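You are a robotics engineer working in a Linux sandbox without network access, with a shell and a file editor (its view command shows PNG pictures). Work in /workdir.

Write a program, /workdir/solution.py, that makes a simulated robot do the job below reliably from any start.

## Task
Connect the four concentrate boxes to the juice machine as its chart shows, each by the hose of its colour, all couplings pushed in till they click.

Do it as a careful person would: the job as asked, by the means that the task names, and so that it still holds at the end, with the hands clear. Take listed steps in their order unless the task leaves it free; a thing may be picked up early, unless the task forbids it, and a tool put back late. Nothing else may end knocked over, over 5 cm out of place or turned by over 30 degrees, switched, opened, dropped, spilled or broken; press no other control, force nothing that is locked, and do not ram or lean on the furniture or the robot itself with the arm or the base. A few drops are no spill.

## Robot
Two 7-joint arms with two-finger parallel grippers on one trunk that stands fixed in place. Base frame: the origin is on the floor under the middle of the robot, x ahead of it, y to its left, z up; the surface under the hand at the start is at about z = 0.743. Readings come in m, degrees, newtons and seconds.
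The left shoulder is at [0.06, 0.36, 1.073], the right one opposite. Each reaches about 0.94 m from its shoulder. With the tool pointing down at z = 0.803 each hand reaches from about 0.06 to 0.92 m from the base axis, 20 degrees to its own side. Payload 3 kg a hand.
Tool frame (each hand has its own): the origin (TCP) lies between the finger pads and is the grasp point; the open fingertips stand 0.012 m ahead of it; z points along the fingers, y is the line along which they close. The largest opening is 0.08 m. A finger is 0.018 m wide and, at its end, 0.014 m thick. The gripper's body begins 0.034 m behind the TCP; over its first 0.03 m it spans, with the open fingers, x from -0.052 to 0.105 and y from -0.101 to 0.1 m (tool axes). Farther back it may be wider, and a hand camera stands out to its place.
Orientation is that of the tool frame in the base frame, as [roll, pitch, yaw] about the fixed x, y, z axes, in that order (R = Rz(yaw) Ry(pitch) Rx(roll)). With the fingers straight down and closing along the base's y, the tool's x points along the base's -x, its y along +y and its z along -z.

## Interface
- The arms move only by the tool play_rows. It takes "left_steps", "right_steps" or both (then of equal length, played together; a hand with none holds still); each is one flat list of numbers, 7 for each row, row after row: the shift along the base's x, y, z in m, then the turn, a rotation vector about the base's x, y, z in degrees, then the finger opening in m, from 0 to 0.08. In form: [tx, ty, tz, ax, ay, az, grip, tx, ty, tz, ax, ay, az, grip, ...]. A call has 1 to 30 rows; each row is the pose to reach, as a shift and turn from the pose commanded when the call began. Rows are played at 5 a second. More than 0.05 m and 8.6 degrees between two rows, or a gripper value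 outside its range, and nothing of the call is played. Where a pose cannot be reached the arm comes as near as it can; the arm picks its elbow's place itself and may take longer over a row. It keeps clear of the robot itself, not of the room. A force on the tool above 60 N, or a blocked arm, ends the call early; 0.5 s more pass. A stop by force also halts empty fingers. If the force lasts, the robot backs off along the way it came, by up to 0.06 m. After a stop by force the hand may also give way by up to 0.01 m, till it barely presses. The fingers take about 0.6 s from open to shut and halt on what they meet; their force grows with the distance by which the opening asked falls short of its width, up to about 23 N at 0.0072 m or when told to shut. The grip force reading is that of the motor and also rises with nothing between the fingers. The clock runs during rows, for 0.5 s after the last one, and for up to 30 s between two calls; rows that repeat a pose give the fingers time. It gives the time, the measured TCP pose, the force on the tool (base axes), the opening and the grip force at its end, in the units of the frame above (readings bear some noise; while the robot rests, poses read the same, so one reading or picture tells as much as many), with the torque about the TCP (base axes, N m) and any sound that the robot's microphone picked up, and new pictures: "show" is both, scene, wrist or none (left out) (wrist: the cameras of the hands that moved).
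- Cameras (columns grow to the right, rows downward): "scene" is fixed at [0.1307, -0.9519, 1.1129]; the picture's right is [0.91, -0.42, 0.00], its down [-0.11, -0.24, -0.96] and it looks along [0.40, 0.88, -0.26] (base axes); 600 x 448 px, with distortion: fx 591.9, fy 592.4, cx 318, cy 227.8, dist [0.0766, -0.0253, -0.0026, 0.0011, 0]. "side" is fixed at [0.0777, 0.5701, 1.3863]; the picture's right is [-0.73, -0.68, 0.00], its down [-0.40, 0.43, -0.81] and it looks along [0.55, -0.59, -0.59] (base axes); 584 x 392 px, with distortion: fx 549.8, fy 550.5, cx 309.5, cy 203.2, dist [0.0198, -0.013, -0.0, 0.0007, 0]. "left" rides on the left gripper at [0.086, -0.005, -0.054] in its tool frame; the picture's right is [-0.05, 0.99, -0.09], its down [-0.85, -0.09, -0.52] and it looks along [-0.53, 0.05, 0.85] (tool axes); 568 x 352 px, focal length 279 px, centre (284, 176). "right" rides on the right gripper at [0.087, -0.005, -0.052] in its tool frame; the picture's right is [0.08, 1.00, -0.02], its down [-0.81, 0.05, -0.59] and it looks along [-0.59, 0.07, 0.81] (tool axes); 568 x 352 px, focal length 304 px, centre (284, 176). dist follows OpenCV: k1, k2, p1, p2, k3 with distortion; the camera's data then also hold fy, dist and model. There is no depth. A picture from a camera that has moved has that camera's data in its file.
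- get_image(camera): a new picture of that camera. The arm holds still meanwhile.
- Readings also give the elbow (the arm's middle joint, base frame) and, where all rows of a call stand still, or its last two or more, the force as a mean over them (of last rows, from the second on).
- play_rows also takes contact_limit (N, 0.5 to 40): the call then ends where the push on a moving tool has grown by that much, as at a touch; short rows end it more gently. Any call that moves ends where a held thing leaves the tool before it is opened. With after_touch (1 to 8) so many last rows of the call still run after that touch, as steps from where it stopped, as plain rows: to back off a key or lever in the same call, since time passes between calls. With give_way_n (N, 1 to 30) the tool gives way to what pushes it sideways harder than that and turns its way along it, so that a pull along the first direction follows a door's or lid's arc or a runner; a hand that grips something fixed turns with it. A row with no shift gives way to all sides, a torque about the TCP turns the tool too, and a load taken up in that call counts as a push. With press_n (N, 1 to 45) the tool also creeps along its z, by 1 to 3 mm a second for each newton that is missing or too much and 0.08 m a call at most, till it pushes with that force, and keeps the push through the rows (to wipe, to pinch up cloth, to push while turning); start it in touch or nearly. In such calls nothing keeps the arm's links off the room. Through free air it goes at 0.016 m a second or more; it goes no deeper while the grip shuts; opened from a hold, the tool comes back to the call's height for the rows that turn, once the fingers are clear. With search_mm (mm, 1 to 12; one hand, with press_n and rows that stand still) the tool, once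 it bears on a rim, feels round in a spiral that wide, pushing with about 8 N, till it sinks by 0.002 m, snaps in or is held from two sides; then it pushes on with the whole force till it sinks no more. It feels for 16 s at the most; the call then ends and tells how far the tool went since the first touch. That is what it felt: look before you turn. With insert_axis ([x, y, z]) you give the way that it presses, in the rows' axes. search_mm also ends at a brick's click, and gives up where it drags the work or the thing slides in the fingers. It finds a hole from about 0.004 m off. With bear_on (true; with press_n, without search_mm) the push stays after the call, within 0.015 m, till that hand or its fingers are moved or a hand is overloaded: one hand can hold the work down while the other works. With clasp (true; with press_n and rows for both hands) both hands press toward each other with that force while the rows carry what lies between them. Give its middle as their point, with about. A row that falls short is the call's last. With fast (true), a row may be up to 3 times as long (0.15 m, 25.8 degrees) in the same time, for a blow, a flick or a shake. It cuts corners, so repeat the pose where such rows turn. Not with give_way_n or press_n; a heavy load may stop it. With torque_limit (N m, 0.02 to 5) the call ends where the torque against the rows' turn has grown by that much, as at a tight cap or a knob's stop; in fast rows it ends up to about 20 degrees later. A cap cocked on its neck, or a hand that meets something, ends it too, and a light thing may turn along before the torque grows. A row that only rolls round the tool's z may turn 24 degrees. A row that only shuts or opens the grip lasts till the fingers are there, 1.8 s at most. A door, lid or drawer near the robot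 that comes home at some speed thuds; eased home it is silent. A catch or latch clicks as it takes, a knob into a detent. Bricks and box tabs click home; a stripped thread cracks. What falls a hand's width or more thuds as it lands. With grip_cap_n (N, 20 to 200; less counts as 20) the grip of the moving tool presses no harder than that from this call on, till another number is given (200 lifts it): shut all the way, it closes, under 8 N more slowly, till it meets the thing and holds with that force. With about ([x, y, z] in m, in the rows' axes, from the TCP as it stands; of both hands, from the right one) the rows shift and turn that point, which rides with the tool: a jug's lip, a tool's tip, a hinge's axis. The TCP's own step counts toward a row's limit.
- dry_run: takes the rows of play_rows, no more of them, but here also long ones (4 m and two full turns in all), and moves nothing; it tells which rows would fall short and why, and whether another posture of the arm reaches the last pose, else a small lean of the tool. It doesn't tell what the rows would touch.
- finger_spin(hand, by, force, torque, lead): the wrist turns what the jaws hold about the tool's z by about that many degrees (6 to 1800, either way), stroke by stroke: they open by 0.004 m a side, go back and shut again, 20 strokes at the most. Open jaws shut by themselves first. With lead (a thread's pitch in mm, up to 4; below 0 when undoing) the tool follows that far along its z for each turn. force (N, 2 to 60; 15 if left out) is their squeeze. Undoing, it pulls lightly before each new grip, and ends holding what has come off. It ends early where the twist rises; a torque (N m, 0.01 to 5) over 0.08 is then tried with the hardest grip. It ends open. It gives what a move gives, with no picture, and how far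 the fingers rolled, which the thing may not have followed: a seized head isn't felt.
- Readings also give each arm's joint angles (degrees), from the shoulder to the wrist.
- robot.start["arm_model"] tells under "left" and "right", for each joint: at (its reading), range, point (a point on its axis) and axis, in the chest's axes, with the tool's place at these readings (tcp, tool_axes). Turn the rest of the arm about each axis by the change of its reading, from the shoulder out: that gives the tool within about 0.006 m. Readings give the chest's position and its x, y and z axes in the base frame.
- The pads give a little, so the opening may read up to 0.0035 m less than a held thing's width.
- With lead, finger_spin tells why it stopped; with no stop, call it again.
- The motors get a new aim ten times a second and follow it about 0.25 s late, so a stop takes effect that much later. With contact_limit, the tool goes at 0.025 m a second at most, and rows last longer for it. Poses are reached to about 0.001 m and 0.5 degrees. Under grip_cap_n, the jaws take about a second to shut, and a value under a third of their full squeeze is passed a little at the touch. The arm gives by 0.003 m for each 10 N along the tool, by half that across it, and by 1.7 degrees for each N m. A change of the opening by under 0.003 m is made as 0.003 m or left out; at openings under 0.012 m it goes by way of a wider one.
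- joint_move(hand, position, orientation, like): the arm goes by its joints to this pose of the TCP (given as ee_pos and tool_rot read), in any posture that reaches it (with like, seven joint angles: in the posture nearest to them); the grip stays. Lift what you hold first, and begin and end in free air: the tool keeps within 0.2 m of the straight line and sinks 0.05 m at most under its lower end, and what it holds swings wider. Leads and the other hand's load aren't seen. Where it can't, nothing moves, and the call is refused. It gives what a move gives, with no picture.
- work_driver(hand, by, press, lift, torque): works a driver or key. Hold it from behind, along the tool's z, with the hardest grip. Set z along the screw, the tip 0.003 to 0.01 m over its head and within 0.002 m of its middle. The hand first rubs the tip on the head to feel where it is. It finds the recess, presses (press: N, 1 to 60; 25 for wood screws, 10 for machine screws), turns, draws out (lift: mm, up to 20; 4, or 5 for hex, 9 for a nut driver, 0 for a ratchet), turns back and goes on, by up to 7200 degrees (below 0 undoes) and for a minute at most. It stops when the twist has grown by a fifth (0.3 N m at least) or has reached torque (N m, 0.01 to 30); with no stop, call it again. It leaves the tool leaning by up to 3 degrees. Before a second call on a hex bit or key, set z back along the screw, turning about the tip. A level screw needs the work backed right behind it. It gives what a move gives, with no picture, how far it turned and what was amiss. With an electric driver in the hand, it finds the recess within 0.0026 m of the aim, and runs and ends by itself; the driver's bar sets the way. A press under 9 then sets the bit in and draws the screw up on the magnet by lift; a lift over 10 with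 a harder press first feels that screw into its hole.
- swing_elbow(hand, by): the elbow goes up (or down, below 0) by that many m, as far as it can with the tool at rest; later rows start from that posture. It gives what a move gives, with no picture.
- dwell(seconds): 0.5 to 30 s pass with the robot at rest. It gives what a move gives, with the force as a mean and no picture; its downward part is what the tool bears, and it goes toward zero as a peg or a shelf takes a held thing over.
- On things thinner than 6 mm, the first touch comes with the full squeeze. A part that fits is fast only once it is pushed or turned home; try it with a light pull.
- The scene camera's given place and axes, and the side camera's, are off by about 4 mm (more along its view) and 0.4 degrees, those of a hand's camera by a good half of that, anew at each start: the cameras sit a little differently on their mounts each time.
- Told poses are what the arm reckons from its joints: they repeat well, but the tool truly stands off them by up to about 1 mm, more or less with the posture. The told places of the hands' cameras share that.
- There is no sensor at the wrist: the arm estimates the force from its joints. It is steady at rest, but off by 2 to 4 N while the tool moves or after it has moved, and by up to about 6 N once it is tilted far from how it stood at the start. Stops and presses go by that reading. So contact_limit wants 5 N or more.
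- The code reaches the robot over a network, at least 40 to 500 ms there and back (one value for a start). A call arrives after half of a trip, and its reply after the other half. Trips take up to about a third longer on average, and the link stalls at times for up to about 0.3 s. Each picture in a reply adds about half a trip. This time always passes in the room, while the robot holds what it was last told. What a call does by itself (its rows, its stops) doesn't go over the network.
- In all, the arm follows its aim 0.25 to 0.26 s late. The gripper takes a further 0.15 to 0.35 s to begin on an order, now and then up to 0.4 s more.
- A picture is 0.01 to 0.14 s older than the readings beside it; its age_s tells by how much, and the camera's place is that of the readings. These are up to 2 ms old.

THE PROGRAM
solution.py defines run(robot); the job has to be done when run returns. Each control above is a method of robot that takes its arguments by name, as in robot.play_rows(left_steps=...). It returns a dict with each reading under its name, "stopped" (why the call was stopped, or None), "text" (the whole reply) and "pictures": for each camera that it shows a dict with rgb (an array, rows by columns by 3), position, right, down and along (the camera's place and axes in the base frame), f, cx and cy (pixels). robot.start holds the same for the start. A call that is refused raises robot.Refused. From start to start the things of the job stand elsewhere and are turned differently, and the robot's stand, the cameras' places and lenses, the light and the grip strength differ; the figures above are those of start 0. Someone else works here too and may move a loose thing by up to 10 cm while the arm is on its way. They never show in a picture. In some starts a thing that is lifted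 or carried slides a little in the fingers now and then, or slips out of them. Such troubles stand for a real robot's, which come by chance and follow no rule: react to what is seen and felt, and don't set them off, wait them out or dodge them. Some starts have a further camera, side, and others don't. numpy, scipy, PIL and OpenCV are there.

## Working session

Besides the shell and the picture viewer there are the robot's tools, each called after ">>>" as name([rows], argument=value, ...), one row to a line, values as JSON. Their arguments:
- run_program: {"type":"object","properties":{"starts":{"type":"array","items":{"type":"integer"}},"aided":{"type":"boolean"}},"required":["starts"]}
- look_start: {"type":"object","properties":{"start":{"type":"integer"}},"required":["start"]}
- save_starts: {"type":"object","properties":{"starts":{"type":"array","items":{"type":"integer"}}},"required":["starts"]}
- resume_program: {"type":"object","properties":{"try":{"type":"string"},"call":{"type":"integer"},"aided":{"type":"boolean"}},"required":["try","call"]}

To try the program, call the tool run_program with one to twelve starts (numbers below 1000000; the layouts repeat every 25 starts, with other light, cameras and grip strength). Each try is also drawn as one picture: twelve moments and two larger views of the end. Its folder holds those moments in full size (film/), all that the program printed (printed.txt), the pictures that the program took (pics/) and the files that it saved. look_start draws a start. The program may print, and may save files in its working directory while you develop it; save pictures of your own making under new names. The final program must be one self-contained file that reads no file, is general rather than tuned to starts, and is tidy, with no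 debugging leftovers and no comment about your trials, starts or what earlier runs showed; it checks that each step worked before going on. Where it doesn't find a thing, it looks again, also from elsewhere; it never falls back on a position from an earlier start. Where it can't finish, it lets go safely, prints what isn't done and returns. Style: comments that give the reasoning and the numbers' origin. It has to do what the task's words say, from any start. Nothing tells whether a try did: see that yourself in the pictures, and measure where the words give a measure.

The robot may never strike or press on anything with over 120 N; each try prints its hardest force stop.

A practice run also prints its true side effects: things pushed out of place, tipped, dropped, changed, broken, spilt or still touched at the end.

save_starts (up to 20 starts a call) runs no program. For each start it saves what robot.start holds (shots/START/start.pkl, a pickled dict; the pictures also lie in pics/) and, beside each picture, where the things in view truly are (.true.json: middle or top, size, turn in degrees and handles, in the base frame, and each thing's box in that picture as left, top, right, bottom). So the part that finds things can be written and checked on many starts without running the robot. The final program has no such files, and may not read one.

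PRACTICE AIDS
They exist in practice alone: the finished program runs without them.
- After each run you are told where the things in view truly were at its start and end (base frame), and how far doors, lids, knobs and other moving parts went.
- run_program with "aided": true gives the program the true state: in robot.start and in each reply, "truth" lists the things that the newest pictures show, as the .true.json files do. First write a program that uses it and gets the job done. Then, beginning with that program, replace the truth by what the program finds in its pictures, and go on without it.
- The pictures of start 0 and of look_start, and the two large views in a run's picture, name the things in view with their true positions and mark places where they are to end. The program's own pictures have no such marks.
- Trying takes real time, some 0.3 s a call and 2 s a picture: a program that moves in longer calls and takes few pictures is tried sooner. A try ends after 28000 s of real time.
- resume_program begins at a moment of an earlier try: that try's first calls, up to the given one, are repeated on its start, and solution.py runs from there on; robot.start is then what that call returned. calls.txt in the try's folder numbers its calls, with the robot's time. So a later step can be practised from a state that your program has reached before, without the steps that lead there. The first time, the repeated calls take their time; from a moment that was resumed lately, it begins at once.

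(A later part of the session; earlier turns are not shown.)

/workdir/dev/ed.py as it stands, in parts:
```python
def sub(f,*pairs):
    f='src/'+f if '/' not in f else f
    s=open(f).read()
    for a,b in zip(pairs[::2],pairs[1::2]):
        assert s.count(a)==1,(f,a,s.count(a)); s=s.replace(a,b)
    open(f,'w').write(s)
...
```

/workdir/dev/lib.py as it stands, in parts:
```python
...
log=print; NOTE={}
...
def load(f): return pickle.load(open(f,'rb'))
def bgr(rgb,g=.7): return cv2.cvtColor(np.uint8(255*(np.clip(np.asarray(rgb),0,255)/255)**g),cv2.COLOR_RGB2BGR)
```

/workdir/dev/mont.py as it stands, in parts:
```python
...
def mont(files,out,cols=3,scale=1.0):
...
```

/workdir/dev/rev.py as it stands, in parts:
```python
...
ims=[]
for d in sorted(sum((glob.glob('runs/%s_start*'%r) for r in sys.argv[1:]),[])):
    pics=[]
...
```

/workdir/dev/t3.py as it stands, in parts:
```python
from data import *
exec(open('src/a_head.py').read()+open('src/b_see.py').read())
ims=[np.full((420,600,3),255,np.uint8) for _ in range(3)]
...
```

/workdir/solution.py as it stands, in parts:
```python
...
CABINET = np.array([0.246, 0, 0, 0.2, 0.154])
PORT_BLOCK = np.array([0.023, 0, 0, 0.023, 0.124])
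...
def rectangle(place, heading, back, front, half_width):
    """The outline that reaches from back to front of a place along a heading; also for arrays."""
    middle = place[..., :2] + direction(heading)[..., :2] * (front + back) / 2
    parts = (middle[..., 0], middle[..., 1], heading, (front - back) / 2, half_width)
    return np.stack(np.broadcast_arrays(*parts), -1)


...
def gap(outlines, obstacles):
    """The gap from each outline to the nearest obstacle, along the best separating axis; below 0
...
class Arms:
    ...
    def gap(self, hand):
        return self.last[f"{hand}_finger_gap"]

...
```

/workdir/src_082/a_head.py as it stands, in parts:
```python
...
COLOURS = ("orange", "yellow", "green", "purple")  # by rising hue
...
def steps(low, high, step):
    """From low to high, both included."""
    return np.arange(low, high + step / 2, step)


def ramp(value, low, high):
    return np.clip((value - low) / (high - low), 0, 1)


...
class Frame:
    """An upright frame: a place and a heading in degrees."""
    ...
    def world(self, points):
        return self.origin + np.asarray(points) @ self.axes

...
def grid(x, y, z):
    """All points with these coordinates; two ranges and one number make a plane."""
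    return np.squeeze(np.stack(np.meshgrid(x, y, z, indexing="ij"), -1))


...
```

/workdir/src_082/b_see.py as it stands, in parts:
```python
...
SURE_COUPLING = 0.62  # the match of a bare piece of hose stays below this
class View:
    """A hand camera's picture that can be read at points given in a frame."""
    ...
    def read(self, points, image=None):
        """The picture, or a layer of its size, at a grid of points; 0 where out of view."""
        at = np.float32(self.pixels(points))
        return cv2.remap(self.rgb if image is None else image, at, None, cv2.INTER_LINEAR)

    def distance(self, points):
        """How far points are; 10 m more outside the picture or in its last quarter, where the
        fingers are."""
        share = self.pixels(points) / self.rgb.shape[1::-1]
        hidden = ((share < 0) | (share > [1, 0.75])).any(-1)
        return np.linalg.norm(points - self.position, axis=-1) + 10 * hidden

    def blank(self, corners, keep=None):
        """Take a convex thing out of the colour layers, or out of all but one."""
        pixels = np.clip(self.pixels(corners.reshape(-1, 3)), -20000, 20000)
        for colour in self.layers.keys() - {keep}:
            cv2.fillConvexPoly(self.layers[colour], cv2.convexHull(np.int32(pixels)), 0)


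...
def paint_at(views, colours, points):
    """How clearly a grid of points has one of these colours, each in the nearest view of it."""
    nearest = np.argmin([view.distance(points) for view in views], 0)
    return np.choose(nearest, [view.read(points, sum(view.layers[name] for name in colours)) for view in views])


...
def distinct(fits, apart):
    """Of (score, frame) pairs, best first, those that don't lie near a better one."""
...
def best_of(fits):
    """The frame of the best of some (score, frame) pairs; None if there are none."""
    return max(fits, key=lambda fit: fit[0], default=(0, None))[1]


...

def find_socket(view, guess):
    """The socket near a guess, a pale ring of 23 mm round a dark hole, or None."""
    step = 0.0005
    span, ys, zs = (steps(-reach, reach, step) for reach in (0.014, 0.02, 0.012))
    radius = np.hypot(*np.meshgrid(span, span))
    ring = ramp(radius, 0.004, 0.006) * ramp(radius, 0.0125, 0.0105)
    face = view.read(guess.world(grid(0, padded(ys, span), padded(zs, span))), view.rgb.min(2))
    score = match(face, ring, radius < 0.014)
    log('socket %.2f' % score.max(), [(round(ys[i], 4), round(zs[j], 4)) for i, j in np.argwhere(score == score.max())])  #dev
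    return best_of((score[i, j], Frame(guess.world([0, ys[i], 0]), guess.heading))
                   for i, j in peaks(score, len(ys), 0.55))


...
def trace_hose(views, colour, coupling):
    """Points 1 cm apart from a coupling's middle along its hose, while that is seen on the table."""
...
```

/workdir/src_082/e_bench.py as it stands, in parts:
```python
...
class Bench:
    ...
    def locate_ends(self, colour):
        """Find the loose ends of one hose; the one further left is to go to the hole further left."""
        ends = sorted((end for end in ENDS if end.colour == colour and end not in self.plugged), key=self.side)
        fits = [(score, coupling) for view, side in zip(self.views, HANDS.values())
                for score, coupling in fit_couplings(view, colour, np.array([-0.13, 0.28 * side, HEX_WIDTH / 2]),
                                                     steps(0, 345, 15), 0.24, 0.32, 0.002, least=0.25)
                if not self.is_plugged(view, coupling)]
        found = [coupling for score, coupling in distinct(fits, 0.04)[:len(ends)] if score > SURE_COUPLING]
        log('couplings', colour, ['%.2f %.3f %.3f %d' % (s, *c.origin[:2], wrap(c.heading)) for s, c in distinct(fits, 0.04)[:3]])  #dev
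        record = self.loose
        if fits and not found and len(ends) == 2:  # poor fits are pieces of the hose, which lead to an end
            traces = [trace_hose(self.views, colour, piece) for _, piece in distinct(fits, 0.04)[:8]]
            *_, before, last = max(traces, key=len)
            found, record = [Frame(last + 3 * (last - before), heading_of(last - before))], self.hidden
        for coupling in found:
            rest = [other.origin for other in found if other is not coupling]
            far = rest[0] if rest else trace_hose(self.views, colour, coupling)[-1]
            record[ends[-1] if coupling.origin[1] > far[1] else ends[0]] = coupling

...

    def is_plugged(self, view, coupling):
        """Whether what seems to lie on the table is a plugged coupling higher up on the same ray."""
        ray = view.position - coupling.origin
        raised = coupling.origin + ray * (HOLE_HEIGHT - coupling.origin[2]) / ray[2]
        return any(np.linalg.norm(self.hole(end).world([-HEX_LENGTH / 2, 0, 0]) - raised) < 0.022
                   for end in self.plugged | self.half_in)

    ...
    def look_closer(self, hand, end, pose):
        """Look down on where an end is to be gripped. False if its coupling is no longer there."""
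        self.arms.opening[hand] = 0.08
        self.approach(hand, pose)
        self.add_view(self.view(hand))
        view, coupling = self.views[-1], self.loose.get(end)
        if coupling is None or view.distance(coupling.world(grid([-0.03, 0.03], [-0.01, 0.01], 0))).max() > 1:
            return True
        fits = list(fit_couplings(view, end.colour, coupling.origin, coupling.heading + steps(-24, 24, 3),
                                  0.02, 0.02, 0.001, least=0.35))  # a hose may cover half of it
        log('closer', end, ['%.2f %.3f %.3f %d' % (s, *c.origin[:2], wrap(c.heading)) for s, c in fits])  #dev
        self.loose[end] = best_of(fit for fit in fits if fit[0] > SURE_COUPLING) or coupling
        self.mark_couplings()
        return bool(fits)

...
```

View /workdir/view/a.png

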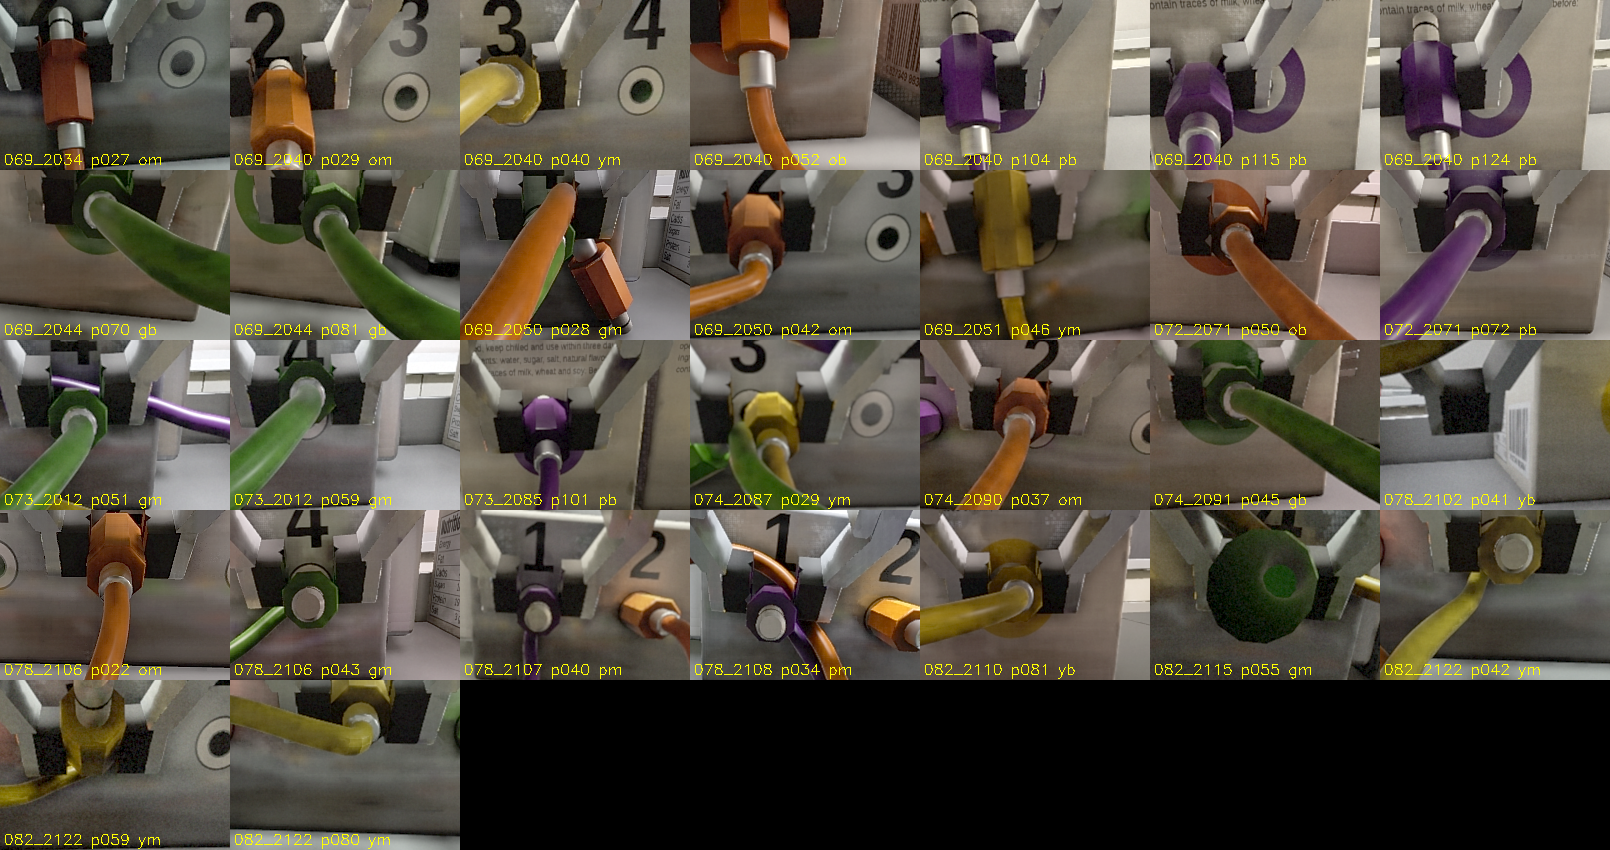

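```bash
cd /workdir && cat dev/lib.py dev/top.py; nproc; grep -n "couplings\|picture" runs/082_start2122/log.txt | sed -n '60,75p'
```

```text
import sys; sys.path.insert(0,"dev")
from data import *
for f in sorted(glob.glob('src/[a-z]_*.py')): exec(compile(open(f).read(),f,'exec'))
exec(''.join(l for l in open('src/dev_tail.py') if '__repr__' in l))
from mont import mont
log=print; NOTE={}
np.set_printoptions(precision=4, suppress=True, linewidth=200)
BGR=dict(zip(COLOURS,((0,110,255),(0,210,210),(0,170,0),(200,0,160))))
class FakeRobot: start=pickle.load(open('shots/0/start.pkl','rb'))
def load(f): return pickle.load(open(f,'rb'))
def bgr(rgb,g=.7): return cv2.cvtColor(np.uint8(255*(np.clip(np.asarray(rgb),0,255)/255)**g),cv2.COLOR_RGB2BGR)
# python dev/top.py RUNDIR first last [cols] : rectified overviews before each step, with the grips
from lib import *
import re,os
d='runs/'+sys.argv[1]; L=open(d+'/log.txt').read().split('\n'); pics=[]; st=[]
for l in L:
    m=re.search(r'picture (p\d+_\w+)',l)
    if m: pics.append(m[1])
    if l.startswith('NEXT'): st.append([pics[-2:],l])
    if l.startswith('GRIP'): st[-1][1]=' '.join(st[-1][1].split()[:2])+l[4:]
st.append([pics[-2:],'NEXT end'])
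S=float(os.environ.get('S',.0028)); ims=[]
xs,ys=-steps(-.03,.42,S),-steps(-.6,.6,S); G=grid(xs,ys,.008); px=lambda x,y:(int((.6-y)/S),int((.03-x)/S))
for n,(ps,l) in list(enumerate(st))[int(sys.argv[2]):int(sys.argv[3])+1]:
    P=[load(f'{d}/{p}.pkl') for p in ps]; fr=Frame(*P[0]['note']['machine']); V=[View(p['pic'],fr,p['note']['casts'][q[5:]]) for p,q in zip(P,ps)]
    im=np.ascontiguousarray(bgr(np.where((G[...,1]>0)[...,None],V[0].read(G),V[1].read(G)),.85))
    q=[tuple(map(float,m)) for m in re.findall(r'\((\S+) (\S+) \S+ h',l)]
    if q: cv2.circle(im,px(*q[0]),6,(0,0,255),1)
    if len(q)>1: cv2.arrowedLine(im,px(*q[0]),px(*q[1]),(0,0,255),1)
    cv2.putText(im,'%d %s'%(n,' '.join(l.split()[1:3])),(3,im.shape[0]-4),0,.42,(0,255,255),1); ims.append(im)
mont(ims,'view/a.png',int(sys.argv[4]) if len(sys.argv)>4 else 3,1)
2
300:  c182 real 18:51:59 picture p033_left
301:  c183 real 18:52:00 picture p034_right
303:couplings purple ['0.96 -0.160 -0.400 -90', '0.67 -0.188 0.158 75', '0.51 -0.210 0.062 105']
304:couplings green ['0.92 -0.266 -0.346 -60', '0.80 -0.234 0.180 105', '0.50 -0.230 0.032 90']
305:couplings yellow ['0.81 -0.232 -0.436 -90', '0.77 -0.182 0.118 -105', '0.55 -0.196 -0.060 75']
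309:  c185 real 18:52:09 picture p035_right
329:  c199 real 18:53:21 picture p036_left
330:  c200 real 18:53:23 picture p037_right
332:couplings purple ['0.85 -0.128 0.162 75', '0.83 -0.160 -0.394 -90', '0.56 -0.164 0.074 90']
333:couplings green ['0.93 -0.266 -0.346 -60', '0.82 -0.234 0.178 105', '0.50 -0.230 0.034 90']
334:couplings yellow ['0.81 -0.232 -0.436 -90', '0.78 -0.180 0.116 75', '0.57 -0.194 0.068 90']
338:  c202 real 18:53:37 picture p038_right
369:  c224 real 18:55:44 picture p039_left
370:  c225 real 18:55:47 picture p040_right
372:couplings purple ['0.82 -0.160 -0.388 -75', '0.52 -0.130 0.010 60', '0.51 -0.024 0.058 0']
373:couplings green ['0.93 -0.266 -0.346 -60', '0.80 -0.234 0.180 105', '0.52 -0.218 0.088 -75']
```

```bash
cd /workdir && cat > dev/dirs.py <<'E'
from lib import *
import re,os
out=[]
for d in sorted(sum((glob.glob('runs/%s_start*'%r) for r in sys.argv[2:]),[])):
    pics=[]; V=None
    for l in open(d+'/log.txt'):
        m=re.search(r'picture (p\d+_\w+)',l)
        if m: pics.append(m[1]); V=None
        if l.startswith('couplings') or l.startswith('closer'):
            close=l.startswith('closer')
            if not close: ov=pics[-2:]
            if V is None:
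                ps=ov+pics[-1:]*close
                P=[load(f'{d}/{p}.pkl') for p in ps]; n=P[-1]['note']; fr=Frame(*n['machine'])
                V=[View(p['pic'],fr,n['casts'][q[5:]],n['offsets'][q[5:]]) for p,q in zip(P,ps)]
                for v in V:
                    v.blank(grid([0.042, 0.4], [-0.16, 0.16], [0.05, 0.44]))
                    for b in n['boxes'].values(): v.blank(Frame(*b).world(grid([-0.084, 0.084], [-0.056, 0.056], [0.015, 0.195])))
            col=l.split()[1].split('/')[0]
            for s in re.findall(r"'(.*?)'",l)[:2]:
                sc,x,y,h=map(float,s.split())
                if sc<.62: continue
                c=Frame(np.array([x,y,.009]),h); r=Frame(c.origin,h+180)
                G=c.world(grid(-steps(-.08,.08,.001),-steps(-.08,.08,.001),0))
                v=min(V,key=lambda v:v.distance(c.origin))
                out.append(dict(name=d[5:].replace('_start','_')+' '+pics[-1][:4]+col[0],close=close,sc=sc,f=trace_hose(V,col,c),r=trace_hose(V,col,r),paint=np.uint8(255*paint_at(V,[col],G)),rgb=np.uint8(np.clip(v.read(G),0,255))))
pickle.dump(out,open(sys.argv[1],'wb')); print(len(out))
E
(python dev/dirs.py /tmp/d1.pkl 082 074 & python dev/dirs.py /tmp/d2.pkl 078 073; wait); cat > dev/dirs2.py <<'E'
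from lib import *
D=load('/tmp/d1.pkl')+load('/tmp/d2.pkl')
X,Y=np.meshgrid(-steps(-.08,.08,.001),-steps(-.08,.08,.001),indexing='ij')
R=np.hypot(X+.025,Y); W=(X<-.021)*ramp(R,.025,0)
ims=[]
for e in D:
    p=e['paint']/255; e['a']=(p*W).sum(); e['b']=(p*W[::-1,::-1]).sum()
    if len(e['r'])>len(e['f']) or e['b']>.8*e['a']:
        im=np.ascontiguousarray(bgr(e['rgb'],.7)); cv2.putText(im,e['name'][4:]+'c'*e['close'],(1,10),0,.38,(0,0,255),1)
        cv2.putText(im,'%.2f t%d/%d p%d/%d'%(e['sc'],len(e['f']),len(e['r']),e['a'],e['b']),(1,156),0,.4,(0,0,255),1); ims.append(im)
print(len(D),len(ims)); mont(ims[:70],'view/a.png',10,1.1)
E
python dev/dirs2.py
```

```text
2146
2152
4298 33
```

View /workdir/view/a.png

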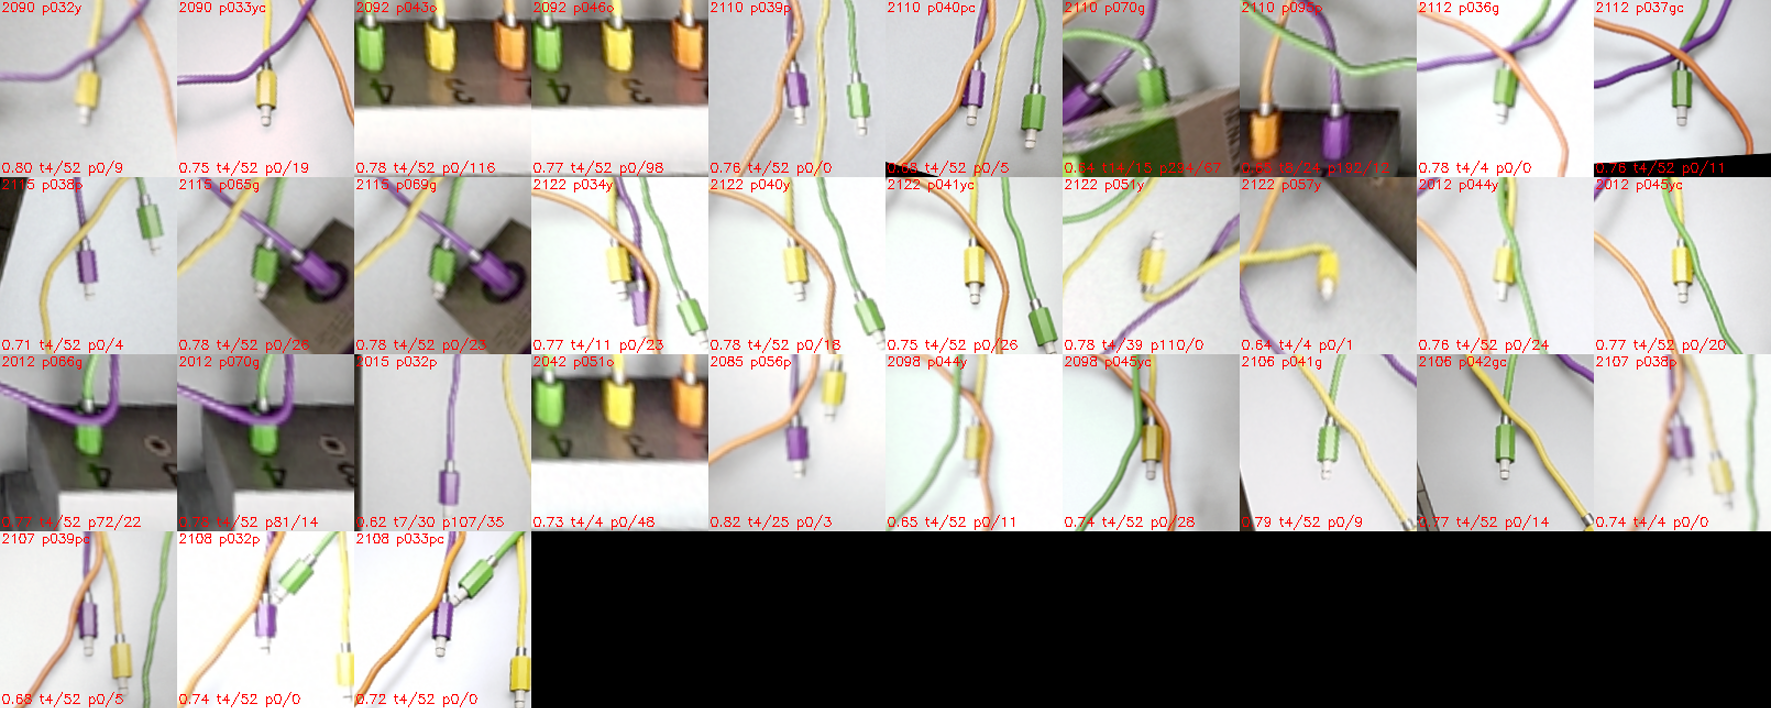

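```bash
cd /workdir && cat > dev/dirs2.py <<'E'
from lib import *
D=load('/tmp/d1.pkl')+load('/tmp/d2.pkl')
X,Y=np.meshgrid(-steps(-.08,.08,.001),-steps(-.08,.08,.001),indexing='ij')
R=np.hypot(X+.025,Y); W=(X<-.021)*ramp(R,.06,0)**2
ims=[]; 
for e in D:
    p=e['paint']/255; e['a']=(p*W).sum(); e['b']=(p*W[::-1,::-1]).sum(); e['q']=(e['b']+1)/(e['a']+1)
for e in sorted(D,key=lambda e:-e['q'])[:50]:
        im=np.ascontiguousarray(bgr(e['rgb'],.7)); cv2.putText(im,e['name'][4:]+'c'*e['close'],(1,10),0,.38,(0,0,255),1)
        cv2.putText(im,'%.2f t%d/%d p%d/%d'%(e['sc'],len(e['f']),len(e['r']),e['a'],e['b']),(1,156),0,.4,(0,0,255),1); ims.append(im)
print(len(D),len(ims), sum(len(e['f'])<8 for e in D)); mont(ims[:70],'view/a.png',10,1.1)
E
python dev/dirs2.py
```

```text
4298 50 119
```

View /workdir/view/a.png

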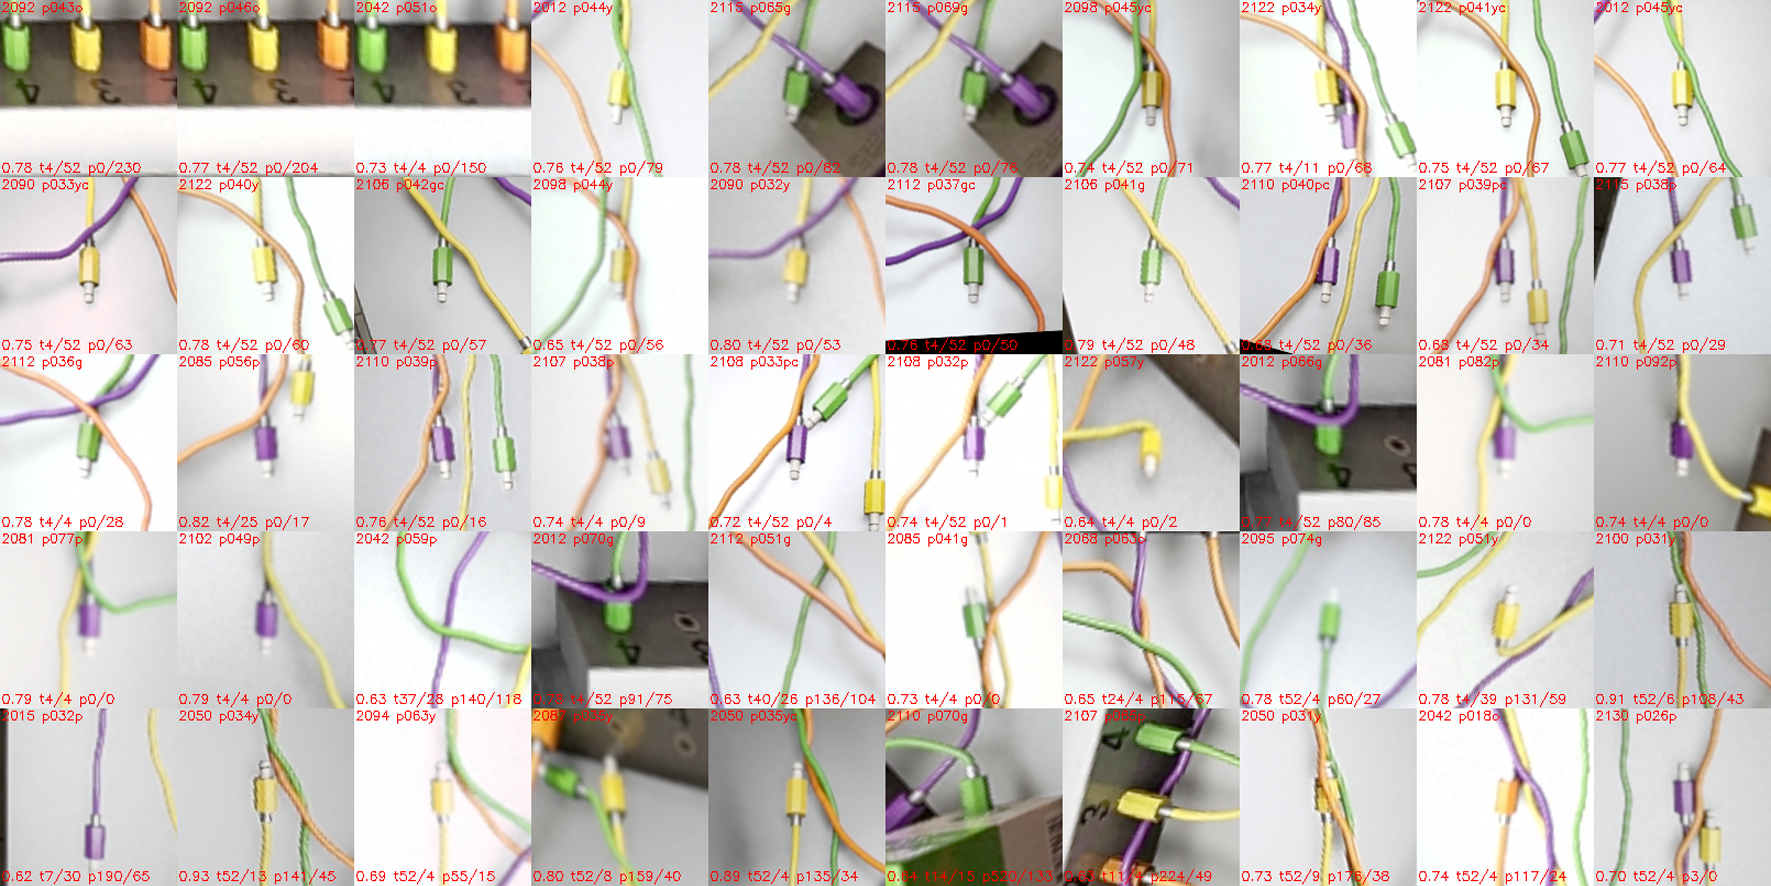

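```bash
cd /workdir && python - <<'E'
import sys; sys.path.insert(0,'dev'); from ed import *
sub('src/b_see.py','''def find_socket(view, guess):''','''def right_way_round(views, colour, coupling):
    """A hexagon fits either way round if the first few cm of its hose are covered. Its rear is the
    end near which more of that hose shows or, failing that, more of the hoses that could cover it."""
    behind = grid(steps(-0.084, -0.022, 0.002), steps(-0.06, 0.06, 0.002), 0)
    nearness = ramp(np.linalg.norm(behind + [0.025, 0, 0], axis=2), 0.06, 0) ** 2
    return max(coupling, Frame(coupling.origin, coupling.heading + 180), key=lambda way: np.sum(
        nearness * (100 * paint_at(views, [colour], way.world(behind)) + paint_at(views, COLOURS, way.world(behind)))))


def find_socket(view, guess):''')
sub('src/e_bench.py','''        found = [coupling for score, coupling in distinct(fits, 0.04)[:len(ends)] if score > SURE_COUPLING]
''','''        found = [right_way_round(self.views, colour, coupling)
                 for score, coupling in distinct(fits, 0.04)[:len(ends)] if score > SURE_COUPLING]
''','''        self.loose[end] = best_of(fit for fit in fits if fit[0] > SURE_COUPLING) or coupling
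''','''        coupling = best_of(fit for fit in fits if fit[0] > SURE_COUPLING) or coupling
        self.loose[end] = right_way_round(self.views, end.colour, coupling)
''')
E
cat dev/ed.py | head -20; grep -n "class Frame" -A22 src/a_head.py; dev/sum.sh 074 | sed -E 's/ real [0-9:]*//g; s/( -)+ / /g' | grep -A1 2092;  dev/sum.sh 073 | sed -E 's/ real [0-9:]*//g; s/( -)+ / /g' | grep -A1 2042; grep -A8 "p043_" runs/074_start2092/log.txt | cut -c1-200
```

```text
def sub(f,*pairs):
    f='src/'+f if '/' not in f else f
    s=open(f).read()
    for a,b in zip(pairs[::2],pairs[1::2]):
        assert s.count(a)==1,(f,a,s.count(a)); s=s.replace(a,b)
    open(f,'w').write(s)
def between(f,a,b,new):
    """replace from a up to (not including) b"""
    f='src/'+f if '/' not in f else f; s=open(f).read(); assert s.count(a)==1,(a,s.count(a)); i=s.index(a); j=s.index(b,i+len(a)) if b else len(s)
    open(f,'w').write(s[:i]+new+s[j:])
60:class Frame:
61-    """An upright frame: a place and a heading in degrees."""
62-    origin: np.ndarray
63-    heading: float = 0.0
64-
65-    @property
66-    def axes(self):
67-        return np.array([direction(self.heading), direction(self.heading + 90), UP])
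68-
69-    def world(self, points):
70-        return self.origin + np.asarray(points) @ self.axes
71-
72-    def local(self, points):
73-        return (np.asarray(points) - self.origin) @ self.axes.T
74-
75-
76-def grid(x, y, z):
77-    """All points with these coordinates; two ranges and one number make a plane."""
78-    return np.squeeze(np.stack(np.meshgrid(x, y, z, indexing="ij"), -1))
79-
80-
81-def overhang(places, margin=0.0):
82-    """How far places lie beyond the table's edges, or a margin inside them."""
== runs/074_start2092  untwist 2 reach 0
Pg Pp Py | c42 ob Lrake | c58 om Rrake | c74 om Rrake | c90 pm R + | c116 om R + | c140 yb Rfree | c157 gb Rfree | c175 gm R + | c200 gb R + | c227 ym R raised6 + | c257 ob Lfree | c274 ob L + | c304 yb R + | c331 pb R +
== runs/073_start2042  untwist 4 reach 0
Pg Pp Py | c42 ob Lrake | c58 om Rrake | c74 om R raised5 + | c97 ob Lfree | c114 pm Lfree | c133 pm R + | c156 yb Rfree | c173 gb Lfree TAKE! | c190 gm R + | c214 gb Rfree | c231 gb L raised5 + | c256 ym R + | c279 ob L + | c305 yb R + | c333 pb R +
  c257 real 15:42:18 picture p043_right
  filled 1.00* 0.00 0.82* 0.00 0.89* 0.89* 1.00* 0.00
couplings yellow ['0.90 -0.258 -0.496 -105', '0.49 -0.198 -0.268 90', '0.48 -0.254 -0.452 -120']
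couplings orange ['0.78 -0.084 0.484 75', '0.78 0.060 -0.004 -180', '0.54 -0.136 0.062 -60']
couplings purple ['0.93 -0.074 -0.340 -60', '0.52 -0.028 0.060 -180', '0.49 -0.180 -0.012 90']
  rake 4.63 left (-0.061 0.478 0.0159 h-15 t25) rake -> (-0.131 0.478 0.0159 h-15 t25)
  hold 1.17 + 1.03 at 0 skew 20 of 52
NEXT orange/box left (-0.084 0.484 0.0154 h-85 t30) -> (-0.159 0.504 0.0154 h-120 t30)
  c258 t947.8 l [-0.0861  0.5147  0.2496] -85 0 -0 F [0.4, -0.4, -0.2] g 0.0801 J -13 4 53 -91    
```

```bash
cd /workdir && sed -n 1,58p src/a_head.py; sed -n 81,140p src/a_head.py; sed -n 27,82p src/e_bench.py
```

```text
"""Connect four concentrate boxes to the juice machine, each by the hose of its colour."""
import contextlib
import itertools
from dataclasses import dataclass

import cv2
import numpy as np
from scipy import ndimage
from scipy.spatial.transform import Rotation

UP = np.array([0.0, 0.0, 1.0])
HANDS = {"left": 1, "right": -1}  # the sign of y on each hand's side
COLOURS = ("orange", "yellow", "green", "purple")  # by rising hue

# Sizes of the parts in m, by triangulation from the hand cameras and by touch.
BOX_DEPTH, BOX_WIDTH, BOX_HEIGHT = 0.16, 0.105, 0.188
HOLE_HEIGHT = 0.05  # of ports and box sockets alike
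HEX_LENGTH, HEX_WIDTH, NIPPLE_LENGTH = 0.030, 0.018, 0.016
HOSE_LENGTH, HOSE_WIDTH = 0.52, 0.007

# Once the machine is found, everything is reckoned in its frame: the origin lies on the table
# under the middle of the port block's face, x leads into the machine and y to the left.
PORT_Y = (0.087, 0.029, -0.029, -0.087)  # ports 1 to 4
ROW_Z = (0.325, 0.271, 0.217, 0.163)  # chart rows 1 to 4
CHART_X = 0.046
RAIL_X, RAIL_END_Y = 0.159, 0.46  # the fixed rail behind the boxes
FOOT_X, FOOT_END_Y = 0.138, 0.178  # the machine's bolted feet stand out in front of it
EDGE_X, EDGE_Y = -0.336, 0.6  # the table's front and side edges
# Outlines on the table are rectangles: x, y, heading, half length, half width.
CABINET = np.array([0.246, 0, 0, 0.2, 0.154])
PORT_BLOCK = np.array([0.023, 0, 0, 0.023, 0.124])


# ---------------------------------------------------------------------------------- geometry

def direction(heading):
    """The level unit vector at a heading in degrees, or at each of many."""
    angle = np.radians(heading)
    return np.stack([np.cos(angle), np.sin(angle), np.zeros_like(angle)], -1)


def heading_of(vector):
    return np.degrees(np.arctan2(vector[..., 1], vector[..., 0]))


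def wrap(angle, period=360):
    return (angle + period / 2) % period - period / 2


def steps(low, high, step):
    """From low to high, both included."""
    return np.arange(low, high + step / 2, step)


def ramp(value, low, high):
    return np.clip((value - low) / (high - low), 0, 1)


def overhang(places, margin=0.0):
    """How far places lie beyond the table's edges, or a margin inside them."""
    beyond = np.maximum(EDGE_X - places[..., 0], np.abs(places[..., 1]) - EDGE_Y)
    return np.maximum(0, beyond + margin)


def rectangle(place, heading, back, front, half_width):
    """The outline that reaches from back to front of a place along a heading; also for arrays."""
    middle = place[..., :2] + direction(heading)[..., :2] * (front + back) / 2
    parts = (middle[..., 0], middle[..., 1], heading, (front - back) / 2, half_width)
    return np.stack(np.broadcast_arrays(*parts), -1)


def box_outline(place, heading):
    return rectangle(place, heading, -BOX_DEPTH / 2, BOX_DEPTH / 2, BOX_WIDTH / 2)


def gap(outlines, obstacles):
    """The gap from each outline to the nearest obstacle, along the best separating axis; below 0
    where they overlap."""
    def beyond_sides(one, other):
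        x, y, heading, length, width = np.moveaxis(one, -1, 0)
        dx, dy = other[..., 0] - x, other[..., 1] - y
        own, turn = np.radians(heading), np.radians(other[..., 2] - heading)
        cos, sin = np.abs(np.cos(turn)), np.abs(np.sin(turn))
        return np.maximum(
            np.abs(dx * np.cos(own) + dy * np.sin(own)) - length - other[..., 3] * cos - other[..., 4] * sin,
            np.abs(dy * np.cos(own) - dx * np.sin(own)) - width - other[..., 3] * sin - other[..., 4] * cos)

    return np.min([np.maximum(beyond_sides(outlines, obstacle), beyond_sides(obstacle, outlines))
                   for obstacle in obstacles], 0)


class Bench:
    """What is known of the things on the table, and the looks that tell it."""

    def __init__(self, arms):
        self.arms = arms
        self.casts, self.offsets = dict.fromkeys(HANDS, 1.0), dict.fromkeys(HANDS, 0.0)
        self.ports, self.boxes = {}, {}  # by colour
        self.nudges = dict.fromkeys(COLOURS, 0)  # how often a box was pushed the last bit to the rail
        self.loose = {}  # the frames of the couplings that lie about, by end
        self.hidden = {}  # the same for one that is only reckoned from its hose
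        self.half_in = set()  # the ends that stand in their holes without having clicked
        self.clicked = set()  # the ends that were heard to go home
        self.plugged = set()  # those of them that are still seen there
        self.views = []  # of the hoses as they now lie
        self.port_error = 0.0  # how far to the left of where they were seen the ports were felt
        self.aims = {end: itertools.cycle(AIMS) for end in ENDS}
        self.tried = {end: [] for end in ENDS}  # the grips that led to no hole
        self.toil = dict.fromkeys(ENDS, 0)  # one for each move of an end, three for each that failed

    def hole(self, end):
        """The frame of the port or socket for an end; x leads into it."""
        if end.goal == "machine":
            return Frame(np.array([0, PORT_Y[self.ports[end.colour]] + self.port_error, HOLE_HEIGHT]))
        box = self.boxes[end.colour]
        return Frame(box.world([-BOX_DEPTH / 2, 0, HOLE_HEIGHT]), box.heading)

    def place_box(self, colour, socket):
        self.boxes[colour] = Frame(socket.world([BOX_DEPTH / 2, 0, 0]) * [1, 1, 0], socket.heading)
        NOTE['boxes'] = {c: (b.origin, b.heading) for c, b in self.boxes.items()}  #dev

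    def side(self, end):
        """1 for the end that belongs on its hose's left, -1 for the other."""
        return np.sign(self.hole(end).origin[1] - self.hole(end.other).origin[1])

    def is_waiting(self, end):
        """Whether a box's end still leaves it to the other one to be plugged first."""
        return end.goal == "box" and not {end, end.other} & (self.plugged | self.half_in) and self.toil[end] < 3

    def daring(self):
        """The arm's true limits lie about 12 mm or degrees beyond those that are reckoned with. An end
        that keeps giving trouble may use this much of that."""
        return 0.012 * ramp(max(self.toil[end] * (end not in self.plugged) for end in ENDS), 0, 3)

    def tall_things(self):
        return [CABINET, PORT_BLOCK] + [box_outline(box.origin, box.heading) for box in self.boxes.values()]

    def obstacles(self):
        """The outlines of all that a hand on the table has to keep off."""
        stubs = [rectangle(hole.origin, hole.heading, -0.042, 0, 0.011) for hole in map(self.hole, self.plugged)]
        return self.tall_things() + stubs

    def has_room(self, end, depth):
        """Whether a hand can bring an end so deep into its hole."""
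        pose = plug_pose(self.hole(end), depth)
        return hand_room(pose.at, pose.heading, pose.tilt, self.tall_things()) > 0
```

```bash
cd /workdir && python - <<'E'
import sys; sys.path.insert(0,'dev'); from ed import *
sub('src/e_bench.py','''if not self.is_plugged(view, coupling)]''','''if not self.is_phantom(view, coupling)]''',
'''    def is_plugged(self, view, coupling):
        """Whether what seems to lie on the table is a plugged coupling higher up on the same ray."""
''','''    def is_phantom(self, view, coupling):
        """Whether what seems to lie on the table is a reflection in the machine's steel, or a plugged
        coupling higher up on the same ray."""
        if gap(rectangle(coupling.origin, 0, 0, 0, 0), [CABINET, PORT_BLOCK]) < 0:
            return True
''')
E
grep -n "is_plugged" src/*.py dev/*.py | head -3
cat > dev/dirs3.py <<'E'
from lib import *
import re,os
n=0
for d in ['runs/082_start2122','runs/082_start2110','runs/078_start2108','runs/078_start2102','runs/073_start2085','runs/082_start2130']:
    pics=[]; V=None
    for l in open(d+'/log.txt'):
        m=re.search(r'picture (p\d+_\w+)',l)
        if m: pics.append(m[1]); V=None
        if l.startswith('couplings') or l.startswith('closer'):
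            close=l.startswith('closer')
            if not close: ov=pics[-2:]
            if V is None:
                ps=ov+pics[-1:]*close
                P=[load(f'{d}/{p}.pkl') for p in ps]; N=P[-1]['note']; fr=Frame(*N['machine'])
                V=[View(p['pic'],fr,N['casts'][q[5:]],N['offsets'][q[5:]]) for p,q in zip(P,ps)]
                for v in V:
                    v.blank(grid([0.042, 0.4], [-0.16, 0.16], [0.05, 0.44]))
                    for b in N['boxes'].values(): v.blank(Frame(*b).world(grid([-0.084, 0.084], [-0.056, 0.056], [0.015, 0.195])))
            col=l.split()[1].split('/')[0]
            for s in re.findall(r"'(.*?)'",l)[:2]:
                sc,x,y,h=map(float,s.split())
                if sc<.62: continue
                c=Frame(np.array([x,y,.009]),h); n+=1
                if right_way_round(V,col,c) is not c: print(d[5:],pics[-1],col,'flip')
                if gap(rectangle(c.origin, 0, 0, 0, 0), [CABINET, PORT_BLOCK]) < 0: print(d[5:],pics[-1],col,'inside',s)
print(n)
E
python dev/dirs3.py; dev/build.sh && timeout 200 python dev/mock.py 074_start2095 330 | tail -1; dev/build.sh final; cp -r src src_083; awk 'length>120' solution.py; grep -n "log(\|NOTE\|#dev\|pickle\|open(" solution.py; python -m pyflakes solution.py; python -c "import solution"
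```

```text
082_start2122 p034_right yellow flip
082_start2122 p040_right yellow flip
082_start2122 p041_left yellow flip
082_start2122 p057_right yellow flip
082_start2110 p039_right purple flip
082_start2110 p040_left purple flip
082_start2110 p070_right green inside 0.68 0.066 0.102 90
082_start2110 p092_right purple flip
078_start2108 p032_right purple flip
078_start2108 p033_left purple flip
078_start2102 p049_right purple flip
073_start2085 p056_right purple flip
624
1879 solution.py
ok, cut off
1802 solution.py
242:    brightness = np.log(rgb.max(2) + 5).mean(1, keepdims=True)
1725:    def is_open(end):
python3.13: No module named pyflakes
```

>>> run_program(starts=[3018,3019,3020,3021,3022,3023,3024,3025,3026,3027,3028,3029])

```text
start 3018: the simulator could not run this start; take another

start 3019: the simulator could not run this start; take another

start 3020: the simulator could not run this start; take another

start 3021: the simulator could not run this start; take another

start 3022: the simulator could not run this start; take another

start 3023: the simulator could not run this start; take another

start 3024: the simulator could not run this start; take another

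start 3025: the simulator could not run this start; take another

start 3026: the simulator could not run this start; take another

start 3027: the simulator could not run this start; take another

start 3028: the simulator could not run this start; take another

start 3029: the simulator could not run this start; take another
```

```bash
cd /workdir; df -h /workdir /tmp | cat; free -m; du -sh runs /tmp/d1.pkl /tmp/d2.pkl 2>/dev/null; ls -d runs/08[2-9]* | tail -14; ls -la runs/083_start3018 2>/dev/null; ps -u $(id -u) -o pid,rss,etime,cmd | head
```

```text
Filesystem      Size  Used Avail Use% Mounted on
/dev/vda        252G   19G   63G  24% /
/dev/vda        252G   19G   63G  24% /
               total        used        free      shared  buff/cache   available
Mem:            3984         418        2938          13         919        3565
Swap:              0           0           0
17G	runs
216M	/tmp/d1.pkl
216M	/tmp/d2.pkl
runs/082_start2109
runs/082_start2110
runs/082_start2111
runs/082_start2112
runs/082_start2113
runs/082_start2114
runs/082_start2115
runs/082_start2116
runs/082_start2117
runs/082_start2122
runs/082_start2130
runs/082_start2131
  PID   RSS     ELAPSED CMD
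  449  5184  1-12:13:19 bash /dev/fd/3
29571  3368       00:00 bash /dev/fd/3
29572  2880       00:00 bash /dev/fd/3
29582  3924       00:00 ps -u 1000 -o pid,rss,etime,cmd
29583  3176       00:00 head
```

```bash
rm -f /tmp/d1.pkl /tmp/d2.pkl; cd /workdir && ls -la solution.py && ls -a | head -40
```

```text
-rw-r--r-- 1 agent agent 96886 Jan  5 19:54 solution.py
.
..
dev
pics
runs
shots
solution.py
src
src_013
src_016
src_019
src_025
src_026
src_037
src_046
src_052
src_062
src_064
src_068
src_069
src_072
src_073
src_074
src_078
src_082
src_083
start0
view
```

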